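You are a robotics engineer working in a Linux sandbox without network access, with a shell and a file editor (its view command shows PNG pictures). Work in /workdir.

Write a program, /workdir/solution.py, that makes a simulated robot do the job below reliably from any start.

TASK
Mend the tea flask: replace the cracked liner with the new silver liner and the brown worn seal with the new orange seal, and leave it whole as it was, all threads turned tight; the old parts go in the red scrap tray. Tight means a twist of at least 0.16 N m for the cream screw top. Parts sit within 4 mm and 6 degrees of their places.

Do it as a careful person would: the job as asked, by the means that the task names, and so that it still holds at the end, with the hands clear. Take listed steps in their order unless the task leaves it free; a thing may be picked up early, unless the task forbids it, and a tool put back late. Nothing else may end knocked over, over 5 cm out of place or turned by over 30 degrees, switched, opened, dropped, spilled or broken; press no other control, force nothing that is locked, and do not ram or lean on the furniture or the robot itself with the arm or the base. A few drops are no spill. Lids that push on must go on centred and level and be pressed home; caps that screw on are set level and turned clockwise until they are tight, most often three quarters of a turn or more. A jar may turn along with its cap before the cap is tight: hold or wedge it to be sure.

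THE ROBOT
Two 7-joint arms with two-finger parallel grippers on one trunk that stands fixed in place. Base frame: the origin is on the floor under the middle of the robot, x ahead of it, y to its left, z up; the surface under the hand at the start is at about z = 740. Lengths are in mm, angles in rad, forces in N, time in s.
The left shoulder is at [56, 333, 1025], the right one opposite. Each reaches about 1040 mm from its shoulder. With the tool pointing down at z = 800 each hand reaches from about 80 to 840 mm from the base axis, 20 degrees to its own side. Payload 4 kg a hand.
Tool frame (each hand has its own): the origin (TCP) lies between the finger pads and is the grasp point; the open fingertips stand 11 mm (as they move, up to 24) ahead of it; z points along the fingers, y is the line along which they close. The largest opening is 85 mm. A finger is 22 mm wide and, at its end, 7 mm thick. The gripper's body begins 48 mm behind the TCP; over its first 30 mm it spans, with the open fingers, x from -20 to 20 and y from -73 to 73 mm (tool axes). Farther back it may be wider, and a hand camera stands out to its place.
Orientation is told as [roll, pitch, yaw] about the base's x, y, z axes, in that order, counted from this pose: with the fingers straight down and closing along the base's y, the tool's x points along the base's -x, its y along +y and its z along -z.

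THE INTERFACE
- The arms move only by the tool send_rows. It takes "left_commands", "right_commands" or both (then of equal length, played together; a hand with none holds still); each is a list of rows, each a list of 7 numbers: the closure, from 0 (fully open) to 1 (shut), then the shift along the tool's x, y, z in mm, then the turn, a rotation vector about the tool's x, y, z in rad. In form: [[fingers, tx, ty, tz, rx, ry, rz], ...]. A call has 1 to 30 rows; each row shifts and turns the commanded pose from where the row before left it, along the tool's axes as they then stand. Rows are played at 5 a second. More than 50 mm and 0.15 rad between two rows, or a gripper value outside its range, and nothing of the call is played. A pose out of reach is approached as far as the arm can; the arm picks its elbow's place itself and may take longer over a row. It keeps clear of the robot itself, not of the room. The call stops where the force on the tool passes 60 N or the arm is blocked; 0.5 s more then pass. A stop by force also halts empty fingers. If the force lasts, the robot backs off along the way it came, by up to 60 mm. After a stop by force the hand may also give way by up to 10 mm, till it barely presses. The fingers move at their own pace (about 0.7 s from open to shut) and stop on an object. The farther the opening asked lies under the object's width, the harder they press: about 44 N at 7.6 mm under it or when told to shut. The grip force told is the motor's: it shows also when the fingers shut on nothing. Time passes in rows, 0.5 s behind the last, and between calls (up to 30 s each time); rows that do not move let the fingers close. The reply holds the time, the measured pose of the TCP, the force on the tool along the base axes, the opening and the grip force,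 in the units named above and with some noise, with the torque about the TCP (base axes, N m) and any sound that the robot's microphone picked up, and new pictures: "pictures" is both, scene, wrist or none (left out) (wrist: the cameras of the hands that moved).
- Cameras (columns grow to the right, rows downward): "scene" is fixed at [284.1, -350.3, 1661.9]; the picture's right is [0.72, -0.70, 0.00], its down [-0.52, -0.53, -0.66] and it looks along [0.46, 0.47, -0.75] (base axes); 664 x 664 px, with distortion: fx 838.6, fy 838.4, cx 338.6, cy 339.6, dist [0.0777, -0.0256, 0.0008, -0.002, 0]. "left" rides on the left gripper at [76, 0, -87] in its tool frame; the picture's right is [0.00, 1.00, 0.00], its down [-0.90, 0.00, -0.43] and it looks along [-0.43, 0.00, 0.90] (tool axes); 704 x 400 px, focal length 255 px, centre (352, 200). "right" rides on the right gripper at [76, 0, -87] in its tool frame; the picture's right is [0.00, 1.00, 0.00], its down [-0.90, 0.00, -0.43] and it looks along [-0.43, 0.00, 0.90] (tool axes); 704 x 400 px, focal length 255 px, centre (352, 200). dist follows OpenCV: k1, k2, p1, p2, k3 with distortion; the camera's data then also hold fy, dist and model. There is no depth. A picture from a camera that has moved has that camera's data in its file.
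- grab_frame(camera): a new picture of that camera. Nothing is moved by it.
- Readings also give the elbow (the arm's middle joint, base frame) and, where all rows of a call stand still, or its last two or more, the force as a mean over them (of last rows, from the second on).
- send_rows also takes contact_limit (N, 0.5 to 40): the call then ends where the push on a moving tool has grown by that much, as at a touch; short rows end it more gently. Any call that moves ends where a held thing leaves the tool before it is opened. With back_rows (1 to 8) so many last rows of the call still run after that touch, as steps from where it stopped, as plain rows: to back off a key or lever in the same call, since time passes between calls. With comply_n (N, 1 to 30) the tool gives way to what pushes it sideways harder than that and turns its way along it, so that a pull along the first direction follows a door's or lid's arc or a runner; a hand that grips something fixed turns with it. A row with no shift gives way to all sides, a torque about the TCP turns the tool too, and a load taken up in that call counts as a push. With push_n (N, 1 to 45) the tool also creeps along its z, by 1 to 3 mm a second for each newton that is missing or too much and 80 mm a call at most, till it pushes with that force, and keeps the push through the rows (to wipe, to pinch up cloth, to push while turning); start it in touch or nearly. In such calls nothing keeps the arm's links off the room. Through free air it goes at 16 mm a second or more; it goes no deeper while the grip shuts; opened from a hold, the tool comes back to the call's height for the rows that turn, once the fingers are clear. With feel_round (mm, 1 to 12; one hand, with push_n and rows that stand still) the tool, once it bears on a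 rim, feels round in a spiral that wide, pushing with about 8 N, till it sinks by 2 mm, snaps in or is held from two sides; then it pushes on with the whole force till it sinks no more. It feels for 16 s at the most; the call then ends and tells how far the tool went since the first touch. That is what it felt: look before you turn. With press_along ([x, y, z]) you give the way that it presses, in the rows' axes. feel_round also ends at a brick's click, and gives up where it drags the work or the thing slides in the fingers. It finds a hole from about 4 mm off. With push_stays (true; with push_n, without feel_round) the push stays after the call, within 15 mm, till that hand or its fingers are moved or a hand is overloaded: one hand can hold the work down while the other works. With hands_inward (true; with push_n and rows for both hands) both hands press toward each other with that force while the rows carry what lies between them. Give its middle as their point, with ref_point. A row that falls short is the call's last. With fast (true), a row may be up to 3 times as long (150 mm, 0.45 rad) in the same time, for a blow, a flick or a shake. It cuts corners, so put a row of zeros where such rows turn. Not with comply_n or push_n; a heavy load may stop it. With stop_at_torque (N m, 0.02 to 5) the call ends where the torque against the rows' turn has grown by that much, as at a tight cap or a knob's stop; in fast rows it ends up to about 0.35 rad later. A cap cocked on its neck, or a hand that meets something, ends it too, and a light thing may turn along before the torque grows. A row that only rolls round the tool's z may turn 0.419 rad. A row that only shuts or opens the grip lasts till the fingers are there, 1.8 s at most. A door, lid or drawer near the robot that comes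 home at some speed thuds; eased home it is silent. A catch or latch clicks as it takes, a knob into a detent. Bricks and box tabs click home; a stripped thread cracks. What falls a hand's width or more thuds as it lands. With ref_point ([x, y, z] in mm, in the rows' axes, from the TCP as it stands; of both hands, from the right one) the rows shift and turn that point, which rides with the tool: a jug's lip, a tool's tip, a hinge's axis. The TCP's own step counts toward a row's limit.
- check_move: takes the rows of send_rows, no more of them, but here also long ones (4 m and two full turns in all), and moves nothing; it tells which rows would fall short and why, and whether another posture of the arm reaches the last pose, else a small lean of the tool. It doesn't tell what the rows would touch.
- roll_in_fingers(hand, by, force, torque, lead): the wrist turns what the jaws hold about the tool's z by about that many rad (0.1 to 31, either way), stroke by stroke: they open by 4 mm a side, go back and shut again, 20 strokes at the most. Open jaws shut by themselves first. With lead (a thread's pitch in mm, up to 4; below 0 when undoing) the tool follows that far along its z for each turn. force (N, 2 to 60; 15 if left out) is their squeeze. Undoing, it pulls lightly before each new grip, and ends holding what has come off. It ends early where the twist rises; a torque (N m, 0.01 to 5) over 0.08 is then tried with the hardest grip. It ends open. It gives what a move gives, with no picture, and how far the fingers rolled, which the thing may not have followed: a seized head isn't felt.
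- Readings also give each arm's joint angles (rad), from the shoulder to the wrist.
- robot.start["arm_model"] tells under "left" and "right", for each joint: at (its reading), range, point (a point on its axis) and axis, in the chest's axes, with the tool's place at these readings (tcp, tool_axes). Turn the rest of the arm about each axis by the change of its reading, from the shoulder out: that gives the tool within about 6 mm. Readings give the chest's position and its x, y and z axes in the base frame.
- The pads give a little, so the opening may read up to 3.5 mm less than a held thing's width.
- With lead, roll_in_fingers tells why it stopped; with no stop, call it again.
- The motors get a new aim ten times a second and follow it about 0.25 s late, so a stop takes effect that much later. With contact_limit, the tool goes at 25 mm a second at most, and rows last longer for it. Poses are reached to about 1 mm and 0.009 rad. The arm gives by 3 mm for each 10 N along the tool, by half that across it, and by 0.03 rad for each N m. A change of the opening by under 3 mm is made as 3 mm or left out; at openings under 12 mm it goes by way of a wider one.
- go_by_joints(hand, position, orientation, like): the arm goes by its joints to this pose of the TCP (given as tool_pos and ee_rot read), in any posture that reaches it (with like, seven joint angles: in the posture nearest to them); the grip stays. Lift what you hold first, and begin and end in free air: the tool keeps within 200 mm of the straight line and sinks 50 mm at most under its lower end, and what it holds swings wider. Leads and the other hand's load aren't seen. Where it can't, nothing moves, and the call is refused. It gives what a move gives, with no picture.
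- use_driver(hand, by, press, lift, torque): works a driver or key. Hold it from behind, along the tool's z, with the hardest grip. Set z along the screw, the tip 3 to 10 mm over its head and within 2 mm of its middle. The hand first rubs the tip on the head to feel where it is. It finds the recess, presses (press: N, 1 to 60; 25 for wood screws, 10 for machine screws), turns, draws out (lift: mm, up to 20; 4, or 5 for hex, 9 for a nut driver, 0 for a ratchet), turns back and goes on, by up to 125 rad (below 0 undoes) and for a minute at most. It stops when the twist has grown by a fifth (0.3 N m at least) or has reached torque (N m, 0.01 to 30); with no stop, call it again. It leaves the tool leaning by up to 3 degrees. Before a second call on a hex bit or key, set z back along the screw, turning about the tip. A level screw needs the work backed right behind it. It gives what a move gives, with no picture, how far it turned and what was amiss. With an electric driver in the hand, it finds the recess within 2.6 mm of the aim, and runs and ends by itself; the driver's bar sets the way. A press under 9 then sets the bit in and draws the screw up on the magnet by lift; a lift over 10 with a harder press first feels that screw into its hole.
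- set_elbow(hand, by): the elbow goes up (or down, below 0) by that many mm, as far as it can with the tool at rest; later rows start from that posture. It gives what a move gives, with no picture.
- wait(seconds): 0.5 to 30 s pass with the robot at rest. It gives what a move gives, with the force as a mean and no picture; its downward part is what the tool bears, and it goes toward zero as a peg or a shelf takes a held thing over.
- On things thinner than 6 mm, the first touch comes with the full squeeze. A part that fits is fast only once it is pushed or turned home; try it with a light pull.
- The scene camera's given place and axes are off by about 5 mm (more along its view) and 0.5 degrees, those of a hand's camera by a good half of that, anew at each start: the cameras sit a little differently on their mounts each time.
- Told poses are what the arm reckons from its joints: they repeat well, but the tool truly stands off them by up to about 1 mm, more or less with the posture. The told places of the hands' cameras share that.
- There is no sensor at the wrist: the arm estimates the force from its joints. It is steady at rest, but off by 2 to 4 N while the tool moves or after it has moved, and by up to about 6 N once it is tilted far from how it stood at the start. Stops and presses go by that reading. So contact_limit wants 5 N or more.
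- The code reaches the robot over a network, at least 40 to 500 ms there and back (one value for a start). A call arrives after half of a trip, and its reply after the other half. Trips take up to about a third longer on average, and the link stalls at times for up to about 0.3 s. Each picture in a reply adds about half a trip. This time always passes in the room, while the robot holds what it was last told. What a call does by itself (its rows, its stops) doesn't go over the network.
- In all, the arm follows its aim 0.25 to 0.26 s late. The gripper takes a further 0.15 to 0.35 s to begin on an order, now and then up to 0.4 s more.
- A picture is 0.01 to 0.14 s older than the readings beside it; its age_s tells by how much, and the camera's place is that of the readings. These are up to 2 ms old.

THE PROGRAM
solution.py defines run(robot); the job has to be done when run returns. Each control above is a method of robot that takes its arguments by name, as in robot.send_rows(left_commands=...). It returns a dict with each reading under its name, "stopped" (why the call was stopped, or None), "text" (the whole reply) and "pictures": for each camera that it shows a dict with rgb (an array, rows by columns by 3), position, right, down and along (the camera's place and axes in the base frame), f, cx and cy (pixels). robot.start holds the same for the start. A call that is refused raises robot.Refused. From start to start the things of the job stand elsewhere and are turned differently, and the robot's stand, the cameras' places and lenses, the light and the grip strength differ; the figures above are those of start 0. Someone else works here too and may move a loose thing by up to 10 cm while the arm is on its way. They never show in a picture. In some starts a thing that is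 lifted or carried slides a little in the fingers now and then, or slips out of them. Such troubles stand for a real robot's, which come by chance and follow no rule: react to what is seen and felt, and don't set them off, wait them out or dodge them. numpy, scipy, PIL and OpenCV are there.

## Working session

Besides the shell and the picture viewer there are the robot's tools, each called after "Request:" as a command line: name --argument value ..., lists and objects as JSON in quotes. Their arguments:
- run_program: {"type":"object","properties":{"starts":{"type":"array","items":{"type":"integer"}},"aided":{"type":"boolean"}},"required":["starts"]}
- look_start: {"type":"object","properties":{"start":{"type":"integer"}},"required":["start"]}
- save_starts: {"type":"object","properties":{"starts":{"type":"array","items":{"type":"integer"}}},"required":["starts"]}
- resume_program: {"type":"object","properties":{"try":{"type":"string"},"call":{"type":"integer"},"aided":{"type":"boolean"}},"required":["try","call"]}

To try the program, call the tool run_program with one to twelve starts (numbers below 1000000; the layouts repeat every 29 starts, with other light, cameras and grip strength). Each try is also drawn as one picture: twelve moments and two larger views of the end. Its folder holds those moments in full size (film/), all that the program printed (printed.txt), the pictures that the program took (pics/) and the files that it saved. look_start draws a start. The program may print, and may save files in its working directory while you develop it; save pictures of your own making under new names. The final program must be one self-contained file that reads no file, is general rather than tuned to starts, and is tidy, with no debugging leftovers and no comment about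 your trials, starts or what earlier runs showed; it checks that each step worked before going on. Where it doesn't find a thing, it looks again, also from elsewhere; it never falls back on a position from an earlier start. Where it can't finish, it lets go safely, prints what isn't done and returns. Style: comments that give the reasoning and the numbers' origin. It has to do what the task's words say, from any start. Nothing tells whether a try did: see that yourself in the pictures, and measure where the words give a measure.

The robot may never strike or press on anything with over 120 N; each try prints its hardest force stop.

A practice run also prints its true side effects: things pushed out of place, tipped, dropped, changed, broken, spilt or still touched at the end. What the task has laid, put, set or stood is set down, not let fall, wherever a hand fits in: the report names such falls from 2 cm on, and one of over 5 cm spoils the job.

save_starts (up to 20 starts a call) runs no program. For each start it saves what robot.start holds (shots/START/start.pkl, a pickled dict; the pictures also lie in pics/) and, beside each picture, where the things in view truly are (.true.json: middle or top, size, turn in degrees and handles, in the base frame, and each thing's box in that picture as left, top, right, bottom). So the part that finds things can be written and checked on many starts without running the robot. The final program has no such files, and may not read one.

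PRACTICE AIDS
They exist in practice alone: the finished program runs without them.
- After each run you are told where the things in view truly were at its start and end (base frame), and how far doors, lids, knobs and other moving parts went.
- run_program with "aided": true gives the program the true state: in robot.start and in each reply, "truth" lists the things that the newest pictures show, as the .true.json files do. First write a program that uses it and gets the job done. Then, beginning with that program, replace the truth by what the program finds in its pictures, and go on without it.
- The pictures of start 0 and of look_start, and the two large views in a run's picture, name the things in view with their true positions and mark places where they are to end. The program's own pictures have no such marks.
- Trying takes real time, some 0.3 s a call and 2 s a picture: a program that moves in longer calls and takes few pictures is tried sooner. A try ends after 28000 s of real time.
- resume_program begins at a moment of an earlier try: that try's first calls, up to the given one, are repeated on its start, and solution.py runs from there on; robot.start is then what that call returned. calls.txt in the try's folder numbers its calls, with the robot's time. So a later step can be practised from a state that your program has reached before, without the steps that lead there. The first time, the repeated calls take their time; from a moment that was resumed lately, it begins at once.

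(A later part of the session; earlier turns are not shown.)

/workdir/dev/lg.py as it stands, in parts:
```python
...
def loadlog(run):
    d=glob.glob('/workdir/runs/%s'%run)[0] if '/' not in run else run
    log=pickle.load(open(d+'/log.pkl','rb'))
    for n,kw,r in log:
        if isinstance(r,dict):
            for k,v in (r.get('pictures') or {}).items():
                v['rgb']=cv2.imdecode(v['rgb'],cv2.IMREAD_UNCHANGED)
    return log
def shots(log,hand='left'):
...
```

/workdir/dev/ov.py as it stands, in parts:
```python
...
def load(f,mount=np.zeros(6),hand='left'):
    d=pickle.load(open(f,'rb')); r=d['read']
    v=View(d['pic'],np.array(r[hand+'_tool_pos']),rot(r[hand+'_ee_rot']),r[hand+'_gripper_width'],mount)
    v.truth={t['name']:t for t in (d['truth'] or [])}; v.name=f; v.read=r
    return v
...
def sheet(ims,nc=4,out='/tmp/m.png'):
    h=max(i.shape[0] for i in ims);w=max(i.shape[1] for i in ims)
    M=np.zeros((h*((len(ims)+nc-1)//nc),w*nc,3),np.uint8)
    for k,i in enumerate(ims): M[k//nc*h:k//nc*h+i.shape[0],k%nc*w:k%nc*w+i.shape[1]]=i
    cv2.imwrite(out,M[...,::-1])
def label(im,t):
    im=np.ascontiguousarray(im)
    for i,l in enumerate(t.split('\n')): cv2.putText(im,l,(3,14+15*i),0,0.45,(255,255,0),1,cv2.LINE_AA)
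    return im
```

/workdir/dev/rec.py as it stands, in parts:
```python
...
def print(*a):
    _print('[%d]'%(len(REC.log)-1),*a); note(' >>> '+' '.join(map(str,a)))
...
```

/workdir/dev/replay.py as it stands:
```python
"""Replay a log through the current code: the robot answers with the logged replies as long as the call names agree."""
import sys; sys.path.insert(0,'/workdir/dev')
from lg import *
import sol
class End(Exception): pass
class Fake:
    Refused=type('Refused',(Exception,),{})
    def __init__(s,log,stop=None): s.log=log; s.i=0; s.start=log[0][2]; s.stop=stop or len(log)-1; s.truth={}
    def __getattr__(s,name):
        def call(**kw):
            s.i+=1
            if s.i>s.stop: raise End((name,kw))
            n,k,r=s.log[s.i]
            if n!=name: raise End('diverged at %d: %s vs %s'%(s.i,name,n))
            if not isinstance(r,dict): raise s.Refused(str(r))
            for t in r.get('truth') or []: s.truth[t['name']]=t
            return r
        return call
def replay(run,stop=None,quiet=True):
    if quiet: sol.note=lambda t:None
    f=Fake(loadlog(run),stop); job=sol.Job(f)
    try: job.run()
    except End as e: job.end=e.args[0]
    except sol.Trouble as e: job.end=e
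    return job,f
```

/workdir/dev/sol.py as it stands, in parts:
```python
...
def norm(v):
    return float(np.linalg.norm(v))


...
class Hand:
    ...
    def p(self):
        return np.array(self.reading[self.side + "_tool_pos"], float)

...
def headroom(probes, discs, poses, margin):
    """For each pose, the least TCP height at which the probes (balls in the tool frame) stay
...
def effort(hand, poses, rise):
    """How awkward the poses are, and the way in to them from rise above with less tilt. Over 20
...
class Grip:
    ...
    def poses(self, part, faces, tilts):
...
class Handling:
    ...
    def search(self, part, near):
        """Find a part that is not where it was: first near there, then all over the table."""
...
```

View /workdir/runs/032_start14/film.png

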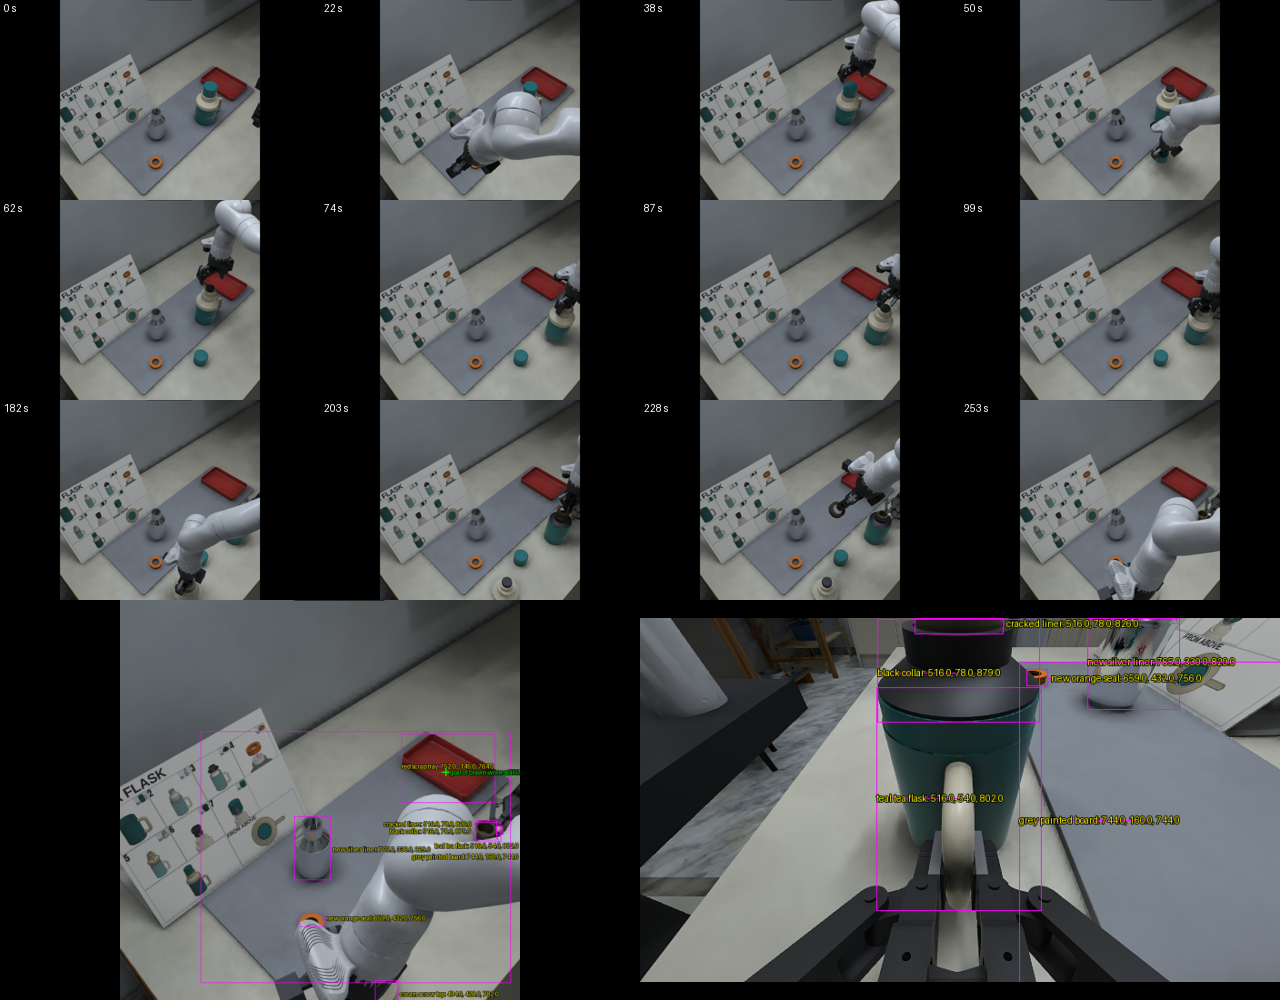

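```bash
cd /workdir; python3 - <<'E'
import sys; sys.path.insert(0,'/workdir/dev')
from lg import *
log=loadlog('032_start14')
for i in range(62,76):
    r=log[i][2]
    print(i,r.get('left_tool_pos'),r.get('left_gripper_width'),r.get('left_grip_force'),[(t['centre'],t['tilt']) for t in r.get('truth') or [] if 'worn' in t['name']])
S=[s for s in shots(log) if s[4] in (66,72,75)]
ims=[label(cv2.resize(np.clip((s[0]['rgb'][170:370,202:502]/255.)**0.6*270,0,255).astype(np.uint8),None,fx=2,fy=2,interpolation=cv2.INTER_CUBIC),str(s[4])) for s in S]
S=[s for s in shots(loadlog('032_start11')) if s[4] in (72,)]
ims+=[label(cv2.resize(np.clip((s[0]['rgb'][170:370,202:502]/255.)**0.6*270,0,255).astype(np.uint8),None,fx=2,fy=2,interpolation=cv2.INTER_CUBIC),'start 11') for s in S]
sheet(ims,2)
E
```

```text
62 [507.4, 62.4, 927.9] 23.9 0.0 [([516.0, 78.0, 903.0], 0)]
63 [507.4, 62.4, 927.9] 14.1 30.3 [([516.0, 78.0, 904.0], 1)]
64 [507.4, 62.4, 948.5] 14.1 30.8 [([517.0, 78.0, 924.0], 0)]
65 [638.8, 215.4, 799.2] 14.1 30.7 [([642.0, 233.0, 775.0], 1)]
66 None None None [([642.0, 233.0, 775.0], 1)]
67 [639.0, 213.6, 799.4] 14.1 30.6 [([642.0, 232.0, 775.0], 0)]
68 [639.2, 214.1, 780.5] 14.1 31.1 [([642.0, 232.0, 756.0], 0)]
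69 [639.2, 214.0, 780.5] 14.1 30.9 [([642.0, 232.0, 756.0], 0)]
70 [639.3, 214.0, 780.4] 23.9 0.0 [([643.0, 237.0, 756.0], 0)]
71 [638.6, 214.2, 821.9] 23.9 0.2 [([643.0, 237.0, 798.0], 1)]
72 None None None [([643.0, 237.0, 798.0], 1)]
73 [638.5, 214.2, 821.5] 85.3 0.0 [([648.0, 267.0, 811.0], 1)]
74 [642.7, 231.9, 1010.6] 85.3 0.0 [([654.0, 285.0, 1000.0], 11)]
75 None None None [([654.0, 285.0, 1000.0], 11)]
```

View /tmp/m.png

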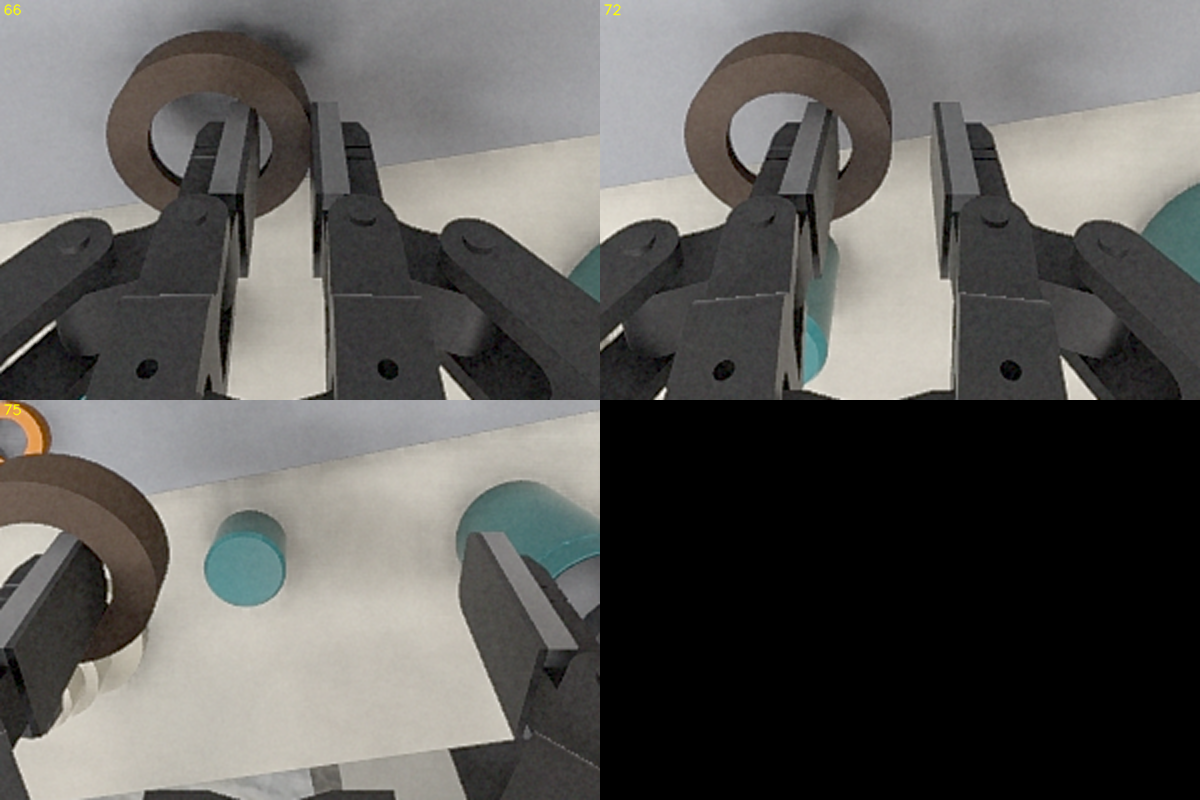

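```bash
cd /workdir; sed -n '30,62p' runs/032_start7/notes.txt | cut -c1-120; cat > dev/a_tmp.py <<'E'
from replay import *
import traceback
old=sol.easiest
def easiest(hand, poses, costs, probes, discs, rise=75.0):
    try: return old(hand, poses, costs, probes, discs, rise)
    except sol.NoWay:
        e=sol.effort(hand,poses,rise); c=costs+e; o=np.argsort(c)[:300]
        tight=sol.headroom(probes,discs,poses[o],3)-poses.p[o,2]
        print('NoWay',[f.name for f in traceback.extract_stack()[-4:-1]],len(c),'min cost',np.min(costs),'eff',e.min(),'tight',np.sort(tight)[:3])
        for k in o[:3]: print('   ',poses[k],(costs+0*e)[k],e[k])
        raise
sol.easiest=easiest
job,f=replay('032_start7',150)
print(job.bench.tray, job.bench.board)
E
cd dev; python3 a_tmp.py | cut -c1-200
```

```text
[86 278s]   width 14.1
[90 287s]   in hand 0.80 [ 0.1 -0.2 -0.3] [0.  0.4]
[93 292s]   landed True [-0.1  0.   1. ]
[96 295s]   worn seal 0.87 at [662.6 512.1 749.1] [0. 0. 1.]
[100 301s]   worn seal 0.88 at [662.5 512.  749.2] [ 0. -0.  1.]
[103 306s]   width 24.9
[109 320s]   landed True [ 0.5 -0.4  1.3]
[112 323s]   worn seal 0.79 at [ 671.  -161.8  753.2] [ 0. -0.  1.]
[116 331s]   flask 0.77 at [504.5  89.9 740.3] [0. 0. 1.]
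[116 331s]   collar 0.66 at [504.9  90.3 865.7] [-0.  0.  1.]
[119 336s]   width 54.8
[123 344s]   in hand 0.73 [0.1 0.1 0.4] [-0.1  0. ]
[126 349s]   landed True [0.7 0.2 1. ]
[129 352s]   collar 0.76 at [663.1  37.4 749.3] [ 0. -0.  1.]
[133 359s]   flask 0.86 at [504.4  90.5 740.5] [ 0. -0.  1.]
[133 359s]   cracked liner 0.85 at [505.   90.3 749. ] [ 0. -0.  1.]
[136 365s]   width 42.0
[140 374s]   in hand 0.79 [-1.1  0.3  2. ] [-0.3 -0.1]
[143 379s]   landed True [ 0.4 -0.4  0.8]
[146 382s]   cracked liner 0.88 at [662.6 512.6 749.1] [0. 0. 1.]
[149 386s]   cracked liner 0.88 at [662.3 512.8 749.2] [0. 0. 1.]
[152 392s]   width 42.0
[156 397s]   in hand 0.75 [ 0.5  0.3 -0.3] [-0.1 -0.1]
[159 403s]   landed True [0.1 0.2 1.1]
[162 406s]   cracked liner 0.87 at [661.6 512.6 749.2] [0. 0. 1.]
[165 410s]   cracked liner 0.87 at [661.6 512.5 749.1] [0. 0. 1.]
[168 416s]   width 42.0
[172 421s]   in hand 0.76 [-8.  -0.1 19. ] [-1.   0.1]
[175 426s]   landed True [0.6 0.3 0.8]
[178 429s]   cracked liner 0.89 at [662.7 513.2 749.1] [0. 0. 1.]
[181 433s]   cracked liner 0.87 at [662.8 513.2 749.2] [0. 0. 1.]
[184 439s]   width 41.6
[188 444s]   in hand 0.78 [ 0.2 -0.  -0.4] [-0.3 -0.1]
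NoWay ['<lambda>', 'plan', 'best_grasp'] 13 min cost 25.04924009412931 eff 0.010861980444459112 tight [-927.11 -927.11 -364.94]
    Pose(p=array([495.95,  74.03, 927.11]), face=np.float64(-0.494708041334922), tilt=np.float64(0.0)) 25.04924009412931 0.010861980444459112
    Pose(p=array([491.58,  77.32, 927.11]), face=np.float64(-0.7947080413349219), tilt=np.float64(0.0)) 25.04924009412931 0.07951056409371231
    Pose(p=array([501.1 ,  72.18, 927.11]), face=np.float64(-0.19470804133492176), tilt=np.float64(0.0)) 25.04924009412931 0.10026742215853554
NoWay ['move', 'put', 'carry'] 507 min cost 0.5261250216001463 eff 0.44006372803294597 tight [-219.35 -218.46 -213.09]
    Pose(p=array([ 707.73, -126.45,  909.84]), face=np.float64(-0.6138645567689589), tilt=np.float64(0.40176600609149427)) 7.317667437994734 2.3064701683256055
    Pose(p=array([ 698.73, -126.13,  909.84]), face=np.float64(-0.620139508500142), tilt=np.float64(0.40176600609149427)) 9.167787487768612 1.8358927769865545
    Pose(p=array([ 698.71, -126.16,  909.84]), face=np.float64(-0.9201395085001418), tilt=np.float64(0.40176600609149427)) 9.167787487768612 2.371982697279604
Rectangle(centre=array([ 725., -145.,    0.]), yaw=np.float64(3.1066860685499065), size=(210, 140)) Rectangle(centre=array([735., 160.,   0.]), yaw=np.float64(-0.026179938779914945), size=(280, 800))
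```

```bash
cd /workdir; cat > dev/slides.py <<'E'
import re,sys,glob
for f in sorted(sum([glob.glob('/workdir/runs/%s*/notes.txt'%a) for a in sys.argv[1:]],[])):
    name='';n=0
    for l in open(f):
        m=re.match(r'\[\d+ \d+s\]\s+([a-z ]+) \d\.\d\d at',l)
        if m: name=m.group(1)
        m=re.search(r'in hand (\S+) \[(.*?)\] \[(.*?)\]',l)
        if m:
            n+=1
            d=[float(x) for x in m.group(2).split()];a=[float(x) for x in m.group(3).split()]
            if max(map(abs,d))>3.5 or max(map(abs,a))>2.5 or float(m.group(1))<0.33: print(f.split('/')[-2],name,l.strip())
        if '>>>' in l and 'done' not in l or '!!' in l and 'left the tool' not in l or 'felt' in l: print(f.split('/')[-2],l.strip()[:150])
E
python3 dev/slides.py 032; python3 - <<'E'
import sys; sys.path.insert(0,'/workdir/dev')
from lg import *
log=pickle.load(open('/workdir/runs/032_start7/log.pkl','rb'))
for i in range(167,177):
    r=log[i][2]
    print(i,r.get('time'),r.get('left_tool_pos'),r.get('left_gripper_width'),r.get('left_grip_force'),[(t['centre'],t['tilt']) for t in r.get('truth') or [] if 'cracked' in t['name']])
E
```

```text
032_start14 [86 247s]   !! heard: thud
032_start14 [89 252s] >>> CRASH Trouble('the worn seal is nowhere to be seen') search:1085 < bring:1391 < scrap:1400 < run:1484 < run:1501 < run:1538
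032_start5 [129 342s]   felt round [ 0.4 -1.4 -2.4] None
032_start7 cup [36 115s]   in hand 0.89 [-3.8  0.2  0.6] [ 3.4 -0. ]
032_start7 cracked liner [172 421s]   in hand 0.76 [-8.  -0.1 19. ] [-1.   0.1]
032_start7 [242 523s] >>> CRASH Trouble("the cracked liner didn't stay where it was put") bring:1394 < scrap:1400 < run:1486 < run:1501 < run:1538
032_start9 [172 446s] >>> the new seal has slipped out of the fingers
032_start9 new seal [187 472s]   in hand 0.55 [-4.2  0.3 -5.4] [10.7  1.2]
167 413.9 [662.8, 512.4, 905.6] 68.4 0.1 [([662.0, 514.0, 829.0], 0)]
168 415.9 [662.6, 512.5, 905.5] 42.0 35.6 [([663.0, 514.0, 829.0], 0)]
169 417.5 [662.5, 512.8, 926.9] 41.6 35.3 [([662.0, 514.0, 829.0], 1)]
170 419.4 [662.1, 513.0, 926.9] 41.6 35.6 [([662.0, 514.0, 829.0], 1)]
171 421.0 [662.7, 512.5, 926.9] 41.6 35.8 [([662.0, 514.0, 829.0], 1)]
172 None None None None [([662.0, 514.0, 829.0], 1)]
173 422.6 [663.3, 512.4, 933.2] 41.6 35.8 [([664.0, 514.0, 836.0], 1)]
174 424.2 [664.2, 512.3, 926.7] 41.6 35.9 [([664.0, 514.0, 829.0], 0)]
175 425.8 [663.4, 512.6, 926.8] 41.6 35.9 [([664.0, 514.0, 829.0], 0)]
176 427.1 [663.4, 512.0, 926.7] 68.0 0.1 [([664.0, 514.0, 829.0], 0)]
```

```bash
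cd /workdir; cat > dev/moved.py <<'E'
import sys,glob,pickle,numpy as np
for d in sorted(sum([glob.glob('/workdir/runs/%s*'%a) for a in sys.argv[1:]],[])):
    try: log=pickle.load(open(d+'/log.pkl','rb'))
    except Exception: continue
    last={};grips=0;w=85
    for i,(n,kw,r) in enumerate(log):
        if not isinstance(r,dict): continue
        if 'left_tool_pos' in r:
            p=np.array(r['left_tool_pos']); hold=r['left_grip_force']>3
            if hold: grips+=1
        for t in r.get('truth') or []:
            if 'centre' not in t: continue
            c=np.array(t['centre']);k=t['name']
            if k in last:
                c0,g0,j,y0=last[k]
                far=np.linalg.norm((c-p)[:2])>70 or not hold
                if np.linalg.norm(c-c0)>12 and (g0==grips or (j==i-1 and np.linalg.norm((c0-p0)[:2])>70)) or (k in('red scrap tray','grey painted board','flask leaflet') and np.linalg.norm(c-c0)>3): print(d.split('/')[-1],j,i,k,c0,'->',c,'yaw',y0,t['yaw'],'hand',p)
            last[k]=(c,grips,i,t['yaw'])
        p0=p
E
python3 dev/moved.py 02 03 | cut -c1-190 | tail -40
```

```text
028_start0 65 66 teal tea flask [479.  63. 803.] -> [512.  51. 806.] yaw -90.0 -125.0 hand [582.   33.4 859.8]
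028_start0 65 66 black collar [479.  87. 893.] -> [525.  61. 883.] yaw -90.0 -107.0 hand [582.   33.4 859.8]
028_start0 65 66 cracked liner [480.  87. 843.] -> [524.  69. 831.] yaw -90.0 -102.0 hand [582.   33.4 859.8]
028_start0 65 66 brown worn seal [479.  87. 922.] -> [526.  60. 907.] yaw -90.0 -97.0 hand [582.   33.4 859.8]
028_start0 65 66 red scrap tray [699. -73. 764.] -> [705. -74. 764.] yaw -92.0 -92.0 hand [582.   33.4 859.8]
028_start0 65 66 grey painted board [712. 231. 744.] -> [716. 230. 744.] yaw -92.0 -92.0 hand [582.   33.4 859.8]
028_start1 65 66 teal tea flask [470.  63. 803.] -> [482.  62. 803.] yaw -89.0 -100.0 hand [563.2  43.6 921.1]
028_start1 65 66 black collar [470.  86. 893.] -> [483.  84. 880.] yaw -89.0 -101.0 hand [563.2  43.6 921.1]
028_start1 65 66 cracked liner [470.  86. 843.] -> [484.  85. 827.] yaw -89.0 -101.0 hand [563.2  43.6 921.1]
028_start1 65 66 brown worn seal [470.  87. 922.] -> [484.  84. 904.] yaw -89.0 -102.0 hand [563.2  43.6 921.1]
028_start2 65 66 teal tea flask [415.  23. 803.] -> [441.  23. 803.] yaw -89.0 -114.0 hand [533.   26.9 851.7]
028_start2 65 66 black collar [415.  47. 895.] -> [453.  45. 879.] yaw -90.0 -64.0 hand [533.   26.9 851.7]
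028_start2 65 66 cracked liner [415.  47. 845.] -> [452.  45. 826.] yaw -89.0 -91.0 hand [533.   26.9 851.7]
028_start2 65 66 brown worn seal [414.  47. 924.] -> [451.  45. 903.] yaw -90.0 -51.0 hand [533.   26.9 851.7]
028_start2 65 66 red scrap tray [634. -14. 764.] -> [640. -14. 764.] yaw -90.0 -89.0 hand [533.   26.9 851.7]
028_start2 65 66 grey painted board [631. 291. 744.] -> [635. 291. 744.] yaw -90.0 -89.0 hand [533.   26.9 851.7]
030_start0 103 104 brown worn seal [539. 563. 747.] -> [539. 563. 761.] yaw -40.0 -40.0 hand [538.  562.6 784.6]
030_start0 104 105 brown worn seal [539. 563. 761.] -> [551. 446. 747.] yaw -40.0 -55.0 hand [644.1 -91.3 800.5]
030_start0 186 187 brown worn seal [553. 446. 758.] -> [735. -77. 768.] yaw -53.0 -132.0 hand [734.8 -75.8 795.8]
030_start0 189 190 brown worn seal [737. -77. 774.] -> [737. -77. 760.] yaw -132.0 -132.0 hand [735.1 -75.3 786.4]
030_start0 192 193 brown worn seal [737. -77. 760.] -> [736. -77. 772.] yaw -132.0 -132.0 hand [734.  -75.1 797.2]
030_start0 193 194 brown worn seal [736. -77. 772.] -> [737. -60. 760.] yaw -132.0 -132.0 hand [735.3 -58.  799.8]
030_start4 81 82 brown worn seal [551. 188. 756.] -> [551. 188. 776.] yaw -71.0 -71.0 hand [550.  188.9 794.3]
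030_start4 82 83 brown worn seal [551. 188. 776.] -> [ 641. -174.  772.] yaw -71.0 -95.0 hand [ 641.1 -172.9  791.4]
030_start4 85 86 brown worn seal [ 643. -176.  783.] -> [ 643. -176.  760.] yaw -96.0 -95.0 hand [ 639.2 -171.4  777.4]
030_start4 86 87 brown worn seal [ 643. -176.  760.] -> [ 641. -174.  776.] yaw -95.0 -95.0 hand [ 637.8 -170.2  796.5]
030_start4 87 88 brown worn seal [ 641. -174.  776.] -> [ 687. -173.  779.] yaw -95.0 -93.0 hand [ 683.4 -169.1  799.5]
030_start4 90 91 brown worn seal [ 686. -173.  781.] -> [ 687. -174.  760.] yaw -93.0 -92.0 hand [ 680.7 -167.2  776.8]
030_start4 217 218 teal flask cup [451. 263. 763.] -> [401. 234. 763.] yaw -24.0 -24.0 hand [449.3 265.4 833.1]
032_start14 70 71 brown worn seal [643. 237. 756.] -> [643. 237. 798.] yaw -71.0 -72.0 hand [638.6 214.2 821.9]
032_start14 72 73 brown worn seal [643. 237. 798.] -> [648. 267. 811.] yaw -72.0 -72.0 hand [638.5 214.2 821.5]
032_start14 73 74 brown worn seal [648. 267. 811.] -> [ 654.  285. 1000.] yaw -72.0 -72.0 hand [ 642.7  231.9 1010.6]
032_start14 75 76 brown worn seal [ 654.  285. 1000.] -> [ 543.  613. 1101.] yaw -72.0 -64.0 hand [ 538.6  559.4 1110.5]
032_start14 77 78 brown worn seal [ 543.  613. 1101.] -> [ 565.  334. 1100.] yaw -64.0 -64.0 hand [ 560.3  280.  1110.1]
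032_start14 79 80 brown worn seal [ 565.  334. 1100.] -> [ 524.   34. 1101.] yaw -64.0 -65.0 hand [ 519.   -19.9 1110.4]
032_start14 81 82 brown worn seal [ 524.   34. 1100.] -> [ 524.  -13. 1049.] yaw -65.0 -144.0 hand [ 470.   -19.2 1059.8]
032_start14 83 84 brown worn seal [ 524.  -13. 1049.] -> [ 532.  245. 1050.] yaw -143.0 -29.0 hand [ 559.7  199.3 1060.3]
032_start14 85 86 brown worn seal [ 532.  245. 1050.] -> [543. 146. 766.] yaw -29.0 71.0 hand [ 520.5  420.7 1059.9]
```

```bash
cd /workdir; wc -l src/*.py; cat src/s1_head.py src/s2_vision.py
```

```text
   93 src/s1_head.py
  321 src/s2_vision.py
  239 src/s3_hand.py
  254 src/s4_world.py
  345 src/s5_skills.py
  249 src/s6_job.py
 1501 total
"""Mend the tea flask: new liner and seal in, old ones into the scrap tray.

Lengths are in mm, angles in rad, forces in N, all in the base frame unless said otherwise.
"""
import copy
import math
from contextlib import suppress
from dataclasses import dataclass, replace
from functools import cached_property

import cv2
import numpy as np
from scipy.ndimage import maximum_filter1d
from scipy.spatial.transform import Rotation

UP = np.array([0.0, 0.0, 1.0])
DOWN = np.diag([-1.0, 1.0, -1.0])    # tool axes at roll = pitch = yaw = 0
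TABLE = 740.0                        # given with the task
BOARD = TABLE + 9.0                  # the grey board that the job is laid out on
TRAY_FLOOR, TRAY_RIM = 4.0, 30.0     # over the tray's underside


def norm(v):
    return float(np.linalg.norm(v))


def heading(angle):
    return np.stack([np.cos(angle), np.sin(angle), np.zeros_like(angle)], axis=-1)


def bearing(v):
    return np.arctan2(v[..., 1], v[..., 0])


def wrap(angle):
    return (angle + math.pi) % math.tau - math.pi


def apart(a, b):
    """Distance as seen from above."""
    return np.linalg.norm(a[..., :2] - b[..., :2], axis=-1)


def every(*lists):
    """All combinations of the lists' entries, as one flat array for each list."""
    return [a.ravel() for a in np.meshgrid(*lists, indexing="ij")]


def grid(centre, reach, step):
    """A level square of points around centre, as rows by columns by 3."""
    line = step * np.arange(-(reach // step), reach // step + 1)
    return centre + np.dstack([*np.meshgrid(line, line, indexing="ij"), np.zeros((len(line),) * 2)])


class Trouble(Exception):
    """A step did not work out."""


class NoWay(Trouble):
    """No pose of the hand does what is wanted."""


class Slipped(Trouble):
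    """The held thing has left the fingers."""


@dataclass(frozen=True)
class Pose:
    """A tool pose with level jaws, or an array of them. face is the bearing of the camera's side
    of the hand, and tilt leans the fingers from straight down toward that side."""
    p: np.ndarray
    face: float
    tilt: float = 0.0

    @property
    def axes(self):
        return tool_axes(self.face, self.tilt)

    def __getitem__(self, index):
        return Pose(self.p[index], self.face[index], self.tilt[index])

    def moved(self, shift):
        return replace(self, p=self.p + shift)

    def at_height(self, z):
        return self.moved((z - self.p[..., 2:]) * UP)


def tool_axes(face, tilt):
    """The tool's x, y and z as columns; face and tilt may be arrays."""
    cf, sf, ct, st = np.broadcast_arrays(np.cos(face), np.sin(face), np.cos(tilt), np.sin(tilt))
    rows = [[cf * ct, sf, cf * st], [sf * ct, -cf, sf * st], [st, 0 * st, -ct]]
    return np.moveaxis(np.array(rows), (0, 1), (-2, -1))


# ---------------------------------------------------------------- shapes

@dataclass(frozen=True)
class Shape:
    """A turned thing: outlines as (radius, height) corners from the foot up, and bore rims."""
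    outlines: list
    bores: list
    mirror: bool = False
    above: float = -1.0              # edges below this height are not looked for

    @cached_property
    def height(self):
        return max(outline[-1][1] for outline in self.outlines)

    @cached_property
    def radius(self):
        return max(r for outline in self.outlines for r, _ in outline)

    def plus(self, other, at):
        """This shape with another one on the same axis, its foot at the given height."""
        *outlines, bores = ([(r, h + at) for r, h in corners] for corners in (*other.outlines, other.bores))
        return Shape(self.outlines + outlines, self.bores + bores)

    def radius_at(self, h):
        return np.max([np.interp(h, *np.transpose(o)[::-1], left=0, right=0) for o in self.outlines], axis=0)

    def rest(self, axis):
        """The height of its middle over the ground that it rests on with this axis."""
        return max(r * norm(axis[:2]) + (self.height / 2 - h) * axis[2]
                   for outline in self.outlines for r, h in [(0, 0), *outline])

    def slices(self, foot, axis):
        """Centres and radii of cross sections, close enough together to stand for the solid."""
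        h = np.linspace(0, self.height, math.ceil(self.height / 14) + 1)
        radii = np.max([self.radius_at(h + d) for d in (-4, 0, 4)], axis=0)
        return foot + np.outer(h, axis), np.where(radii > 0, radii, self.radius)

    def rings(self, foot, axis, grow=0.0):
        """Ten points round each cross section."""
        centres, radii = self.slices(foot, axis)
        a = np.linspace(0, math.tau, 10, endpoint=False)
        circle = np.c_[np.cos(a), np.sin(a)] @ np.linalg.svd([axis])[2][1:]
        return centres[:, None] + (radii + grow)[:, None, None] * circle

    def hides(self, points, eye):
        """Which points the shape hides from eye, all in the shape's own frame."""
        rays = (eye - points) / np.linalg.norm(eye - points, axis=1, keepdims=True)
        march = points[:, None] + rays[:, None] * np.geomspace(1.5, 200, 18)[:, None]
        return (np.hypot(march[..., 0], march[..., 1]) < self.radius_at(march[..., 2]) - 0.4).any(axis=1)

    def edges(self, foot, axis, eye, spacing=4.0):
        """Points and tangents of the creases and silhouettes that are seen from eye."""
        level = (eye - foot) @ axis
        out = eye - foot - level * axis + 1e-6
        away = norm(out)
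        frame = np.array([out / away, np.cross(axis, out / away), axis])
        points, tangents = [], []
        for r, h in sum(self.outlines, self.bores):
            a = np.linspace(0, math.tau, max(12, int(math.tau * r / spacing)), endpoint=False)
            points.append(np.c_[r * np.cos(a), r * np.sin(a), np.full_like(a, h)])
            tangents.append(np.c_[-np.sin(a), np.cos(a), np.zeros_like(a)])
        for outline in self.outlines:
            for (r0, h0), (r1, h1) in zip(outline, outline[1:]):
                if h1 - h0 < 2 * spacing:
                    continue
                # The sight lines touch a cone where they touch its section at the eye's level.
                touch = (r0 + (r1 - r0) * (level - h0) / (h1 - h0)) / away
                if abs(touch) >= 1:
                    continue
                angles = [math.acos(touch), -math.acos(touch)]
                if self.mirror and r0 == r1 and abs(axis[2]) < 0.3:
                    # A lying mirror shows the table at its sides, up to a sharp horizon.
                    angles += [bearing(frame @ UP) / 2 + side * math.pi / 4 for side in (-1, 1)]
                for a in angles:
                    line = segment(r0 * heading(a) + h0 * UP, r1 * heading(a) + h1 * UP, spacing)
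                    points.append(line[0])
                    tangents.append(line[1])
        points, tangents = np.vstack(points), np.vstack(tangents)
        seen = ~self.hides(points, np.array([away, 0.0, level])) & (points[:, 2] > self.above)
        return foot + points[seen] @ frame, tangents[seen] @ frame


def segment(a, b, spacing):
    """Points and tangents between two ends."""
    a, b = np.array(a, float), np.array(b, float)
    t = np.linspace(0, 1, int(norm(b - a) / spacing) + 2)[1:-1, None]
    return a + t * (b - a), np.tile((b - a) / norm(b - a), (len(t), 1))


def joined(segments):
    return tuple(np.vstack(column) for column in zip(*segments))


# The parts as measured in calibrated pictures.
BODY = Shape([[(47, 0), (47, 107)], [(45.4, 107), (45.4, 125)]], [(41, 125)])
LINER = Shape([[(37.8, 13), (37.8, 109.5), (21, 130.5), (21, 160)]], [(15.6, 160)], mirror=True)
COLLAR = Shape([[(44.8, 1.5), (27.5, 14.7), (27.5, 28)]], [(22, 28)])
SEAL = Shape([[(25.4, 0), (25.4, 14)]], [(15.1, 14)])
TOP = Shape([[(50.5, 0), (50.5, 18), (33, 38.5), (33, 63.4)], [(24, 63.4), (24, 85)],
             [(18.3, 85.5), (18.3, 97)]], [])
CUP = Shape([[(29, 0), (29, 43.2), (26.2, 46)]], [])
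# The handle is a bent tube; its middle line as (distance from the flask's axis, height).
HANDLE, HANDLE_RADIUS = [(50, 98), (78, 98), (87, 89), (87, 30), (78, 21), (50, 21)], 7.0
HANDLE_ROOM = Shape([[(24, 0), (24, 105)]], [])


# ---------------------------------------------------------------- pictures

def finger_length(opening):
    """How far the fingertips stand ahead of the TCP: they swing forward as the jaws shut."""
    return float(np.interp(opening, [14, 41, 51, 58, 66, 85], [24, 22.6, 21, 19.5, 17.5, 11]))


def gripper_blocks(opening):
    """Convex blocks, in the tool frame, that hold what the hand's camera sees of its own hand."""
    half, tip = opening / 2, finger_length(opening)
    blocks = [[(x, y, z) for x in (-30, 30) for y in (-45, 45) for z in (-60, -75)]]
    for s in (-1, 1):
        pad = (half - 1, tip + 1), (half + 9, tip + 1), (half - 1, tip - 40), (half + 19, tip - 40)
        links = (half, tip - 40), (half + 19, tip - 38), (half + 36, -52), (min(half, 10), -60)
        blocks.append([(x, s * y, z) for x in (-12, 12) for y, z in pad])
        blocks.append([(x, s * y, z) for x in (-20, 20) for y, z in links])
    return np.array(blocks, float)


class View:
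    """A hand camera's picture, with the edge field that shapes are matched against."""

    def __init__(self, picture, mount):
        self.rgb = picture["rgb"]
        self.f, self.centre = picture["f"], np.array([picture["cx"], picture["cy"]]) - 0.5
        self.told_eye = np.array(picture["position"], float)
        self.told_axes = np.array([picture["right"], picture["down"], picture["along"]], float)
        self.remount(mount)
        self.open = np.pad(np.ones(np.array(self.rgb.shape[:2]) - 4, bool), 2)
        # The square root evens out the contrast of dark and bright parts.
        image = cv2.GaussianBlur(np.sqrt(self.rgb.astype(np.float32)), (0, 0), 0.7)
        gx = cv2.Scharr(image, cv2.CV_32F, 1, 0, scale=1 / 32)
        gy = cv2.Scharr(image, cv2.CV_32F, 0, 1, scale=1 / 32)
        self.tensor = np.dstack([(gx * gx).sum(2), (gx * gy).sum(2), (gy * gy).sum(2)])
        xx, xy, yy = np.moveaxis(self.tensor, 2, 0)
        # Most of a picture is plain, so the median gradient is the grain.
        self.grain = 4 * float(np.median(xx + yy)) + 1e-3
        # Edge direction as a doubled angle, of length 1 on any clear edge and 0 on plain ground.
        field = np.dstack([xx - yy, 2 * xy]) / (xx + yy + 3 * self.grain)[..., None]
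        self.field = cv2.GaussianBlur(field, (0, 0), 0.8)
        # Hue as log(red / green) and log(green / blue). The room is nearly grey, so the median
        # of these is the colour cast.
        logs = np.log(cv2.GaussianBlur(self.rgb.astype(np.float32), (0, 0), 1.0) + 3)
        hue = logs[..., :2] - logs[..., 1:]
        self.hue = hue - np.median(hue, axis=(0, 1))

    def remount(self, mount):
        """Correct the told camera pose by a shift and a turn in the camera's own axes."""
        self.eye = self.told_eye + mount[:3] @ self.told_axes
        self.axes = Rotation.from_rotvec(mount[3:]).as_matrix() @ self.told_axes

    def without(self, blocks):
        """This view with the given convex blocks of points masked out."""
        mask = np.zeros(self.open.shape, np.uint8)
        for block in blocks:
            if ((block - self.eye) @ self.axes[2]).min() > 5:
                cv2.fillConvexPoly(mask, cv2.convexHull(self.project(block).round().astype(np.int32)), 1)
        view = copy.copy(self)
        view.open = self.open & (cv2.dilate(mask, np.ones((5, 5), np.uint8)) == 0)
        return view

    def blurred(self, pixels):
        """This view with wider edges, for a search in coarse steps."""
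        view = copy.copy(self)
        view.field = cv2.GaussianBlur(self.field, (0, 0), pixels)
        return view

    def project(self, points):
        q = (points - self.eye) @ self.axes.T
        return self.centre + self.f * q[..., :2] / np.maximum(q[..., 2:], 1.0)

    def lookup(self, pixels):
        """Nearest pixel indices, and which of them are open to view."""
        column = np.clip(pixels[..., 0].round(), 0, self.open.shape[1] - 1).astype(int)
        row = np.clip(pixels[..., 1].round(), 0, self.open.shape[0] - 1).astype(int)
        return row, column, self.open[row, column]

    def hue_at(self, points):
        row, column, seen = self.lookup(self.project(points))
        return self.hue[row, column], seen

    def normals(self, points, tangents):
        along = self.project(points + 0.5 * tangents) - self.project(points - 0.5 * tangents)
        along /= np.linalg.norm(along, axis=-1, keepdims=True) + 1e-9
        return np.stack([-along[..., 1], along[..., 0]], axis=-1)

    def agreement(self, points, tangents, shifts=np.zeros((1, 3))):
        """For each shift of the model's edges: the share of them that the picture's edges run
        along, and the share that is in view."""
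        n = self.normals(points, tangents)
        doubled = np.c_[n[:, 0] ** 2 - n[:, 1] ** 2, 2 * n[:, 0] * n[:, 1]].astype(np.float32)
        row, column, seen = self.lookup(self.project(points + shifts[:, None]))
        match = np.einsum("spk,pk,sp->s", self.field[row, column], doubled, seen)
        return match / max(len(points), 1), seen.sum(1) / max(len(points), 1)

    def snap(self, points, tangents, reach):
        """Search along each model edge's normal for the real edge, to a fraction of a pixel."""
        pixels, n = self.project(points), self.normals(points, tangents)
        steps = np.arange(-math.ceil(reach) - 1, math.ceil(reach) + 1.01, 0.5)
        line = (pixels[:, None] + n[:, None] * steps[:, None]).astype(np.float32)
        xx, xy, yy = np.moveaxis(cv2.remap(self.tensor, line[..., 0], line[..., 1], cv2.INTER_CUBIC), 2, 0)
        across = xx * n[:, :1] ** 2 + 2 * xy * n[:, :1] * n[:, 1:] + yy * n[:, 1:] ** 2
        before, here, after = across[:, :-2], across[:, 1:-1], across[:, 2:]
        peak = (here >= before) & (here > after) & (here > 0.75 * (xx + yy)[:, 1:-1])
        worth = peak * here / (np.abs(here) + 3 * self.grain) * np.exp(-0.5 * (steps[1:-1] / reach) ** 2)
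        best = np.arange(len(points)), worth.argmax(1)
        bend = np.minimum(before[best] - 2 * here[best] + after[best], -1e-9)
        offset = steps[1:-1][best[1]] + np.clip(0.25 * (before[best] - after[best]) / bend, -0.5, 0.5)
        weight = worth[best] * (worth[best] > 0.15) * self.lookup(pixels)[2]
        return pixels + n * offset[:, None], n, weight


def score(match, seen):
    """The matching share of the edges in view. A thing that is mostly hidden can't score high."""
    return match / np.maximum(seen, 0.6)


def rate(views, shape, foot, axis):
    return float(score(*np.sum([view.agreement(*shape.edges(foot, axis, view.eye)) for view in views], axis=0))[0])


def scan(views, shape, feet, axis):
    """The score of the shape with its foot at each of the given places."""
    patches = np.unique(feet[:, :2] // 130, axis=0, return_inverse=True)[1].ravel()
    sums = np.zeros((2, len(feet)))
    # The outline changes little within a patch, so one model serves the whole of it.
    for patch in range(patches.max() + 1):
        here = patches == patch
        middle = feet[here].mean(0)
        for view in views:
            sums[:, here] += view.agreement(*shape.edges(middle, axis, view.eye, shape.radius / 4), feet[here] - middle)
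    return score(*sums)


def fit(views, edges, pose_of, start, spread, reaches=(4, 3, 2, 1.5, 1.2)):
    """Fit pose_of(parameters) = (foot, axis) so that edges(foot, axis, eye, spacing) lie on those
    in the views. spread says how far each parameter may be expected from its start value."""
    start, spread = np.array(start, float), np.array(spread, float)
    x = start.copy()
    for reach in reaches:
        foot, axis = pose_of(x)
        matches = []
        for view in views:
            points, tangents = edges(foot, axis, view.eye, 2.0)
            matches.append((view, points - foot, *view.snap(points, tangents, reach)))

        def misfit(y):
            foot_y, axis_y = pose_of(y)
            turn = np.cross(axis, axis_y)
            errors = [((view.project(foot_y + p + np.cross(turn, p)) - found) * n).sum(1)
                      for view, p, found, n, _ in matches]
            return np.concatenate(errors)

        weight = np.concatenate([m[4] for m in matches])
        for _ in range(3):
            e = misfit(x)
            jacobian = np.array([(misfit(x + d) - e) / 0.01 for d in np.diag(0.01 * spread)]).T
            w = weight / (1 + (e / (0.4 * reach)) ** 2)
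            step = np.linalg.solve(jacobian.T @ (jacobian * w[:, None]) + np.eye(len(x)),
                                   -jacobian.T @ (w * e) - (x - start) / spread)
            x = x + step * spread
    return x


def settle(views, shape, foot, axis, shift, lean):
    """Refine a pose whose place is good to shift (x, y, z) and whose axis is good to lean."""
    middle = foot + axis * shape.height / 2
    across = np.linalg.svd([axis])[2][1:]

    def pose_of(x):
        leant = (axis + x[3:] @ across) / norm(axis + x[3:] @ across)
        return middle + x[:3] - leant * shape.height / 2, leant

    return pose_of(fit(views, shape.edges, pose_of, np.zeros(5), [*shift, lean, lean]))


def find_mount(picture, tcp, axes):
    """How the camera truly sits, from where it sees the wide open fingertips. They are about as
    far from it as the work is, so the small tilt that they can't tell hardly matters."""
    # The pad's back edge and tip, and the finger's rounded end and outer edge, in the tool frame.
    outline = [((-10.6, 42.6, -20), (-10.6, 42.6, 6)), ((-8, 42.6, 9.6), (7, 42.6, 9.6)),
               ((11, 43.5, 6.3), (11, 49, 6.3)), ((11, 49.1, -2), (11, 49.1, 5))]
    points, tangents = joined(segment(*np.array(ends) * (1, s, 1), 0.7) for ends in outline for s in (-1, 1))
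    points, tangents = tcp + points @ axes.T, tangents @ axes.T
    view = View(picture, np.zeros(6))
    shifts = np.mgrid[-12:13, -12:13, -14:15].reshape(3, -1).T * (1, 1, 2)
    rough = shifts[view.agreement(points[::3], tangents[::3], -shifts @ view.axes)[0].argmax()]

    def pose_of(mount):
        view.remount(mount)
        return tcp, UP

    return fit([view], lambda *_: (points, tangents), pose_of, [*rough, 0, 0, 0],
               [4, 4, 8, 1e-4, 1e-4, 0.005], reaches=(3, 2, 1.5))


def find_handle(views, shape, foot, expected):
    """The bearing at which a handle on the flask matches the pictures best. Cream on the pale
    table shows so little that a bearing that is known from before gets a head start."""
    bearings, scores = (expected or 0.0) + np.radians(np.arange(0.0, 360, 2)), []
    for angle in bearings:
        corners = [r * heading(angle) + h * UP for r, h in HANDLE]
        middle, tangents = joined(segment(a, b, 3.0) for a, b in zip(corners, corners[1:]))
        sums = np.zeros((2, 1))
        for view in views:
            aside = np.cross(tangents, foot + middle - view.eye)
            aside *= HANDLE_RADIUS / (np.linalg.norm(aside, axis=1, keepdims=True) + 1e-9)
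            points = np.vstack([middle + aside, middle - aside])
            shown = ~shape.hides(points, view.eye - foot)
            sums += shown.mean() * np.array(view.agreement(foot + points[shown], np.vstack([tangents] * 2)[shown]))
        scores.append(score(*sums)[0])
    scores[0] += 0.0 if expected is None else 0.2
    return wrap(bearings[np.argmax(scores)])
```

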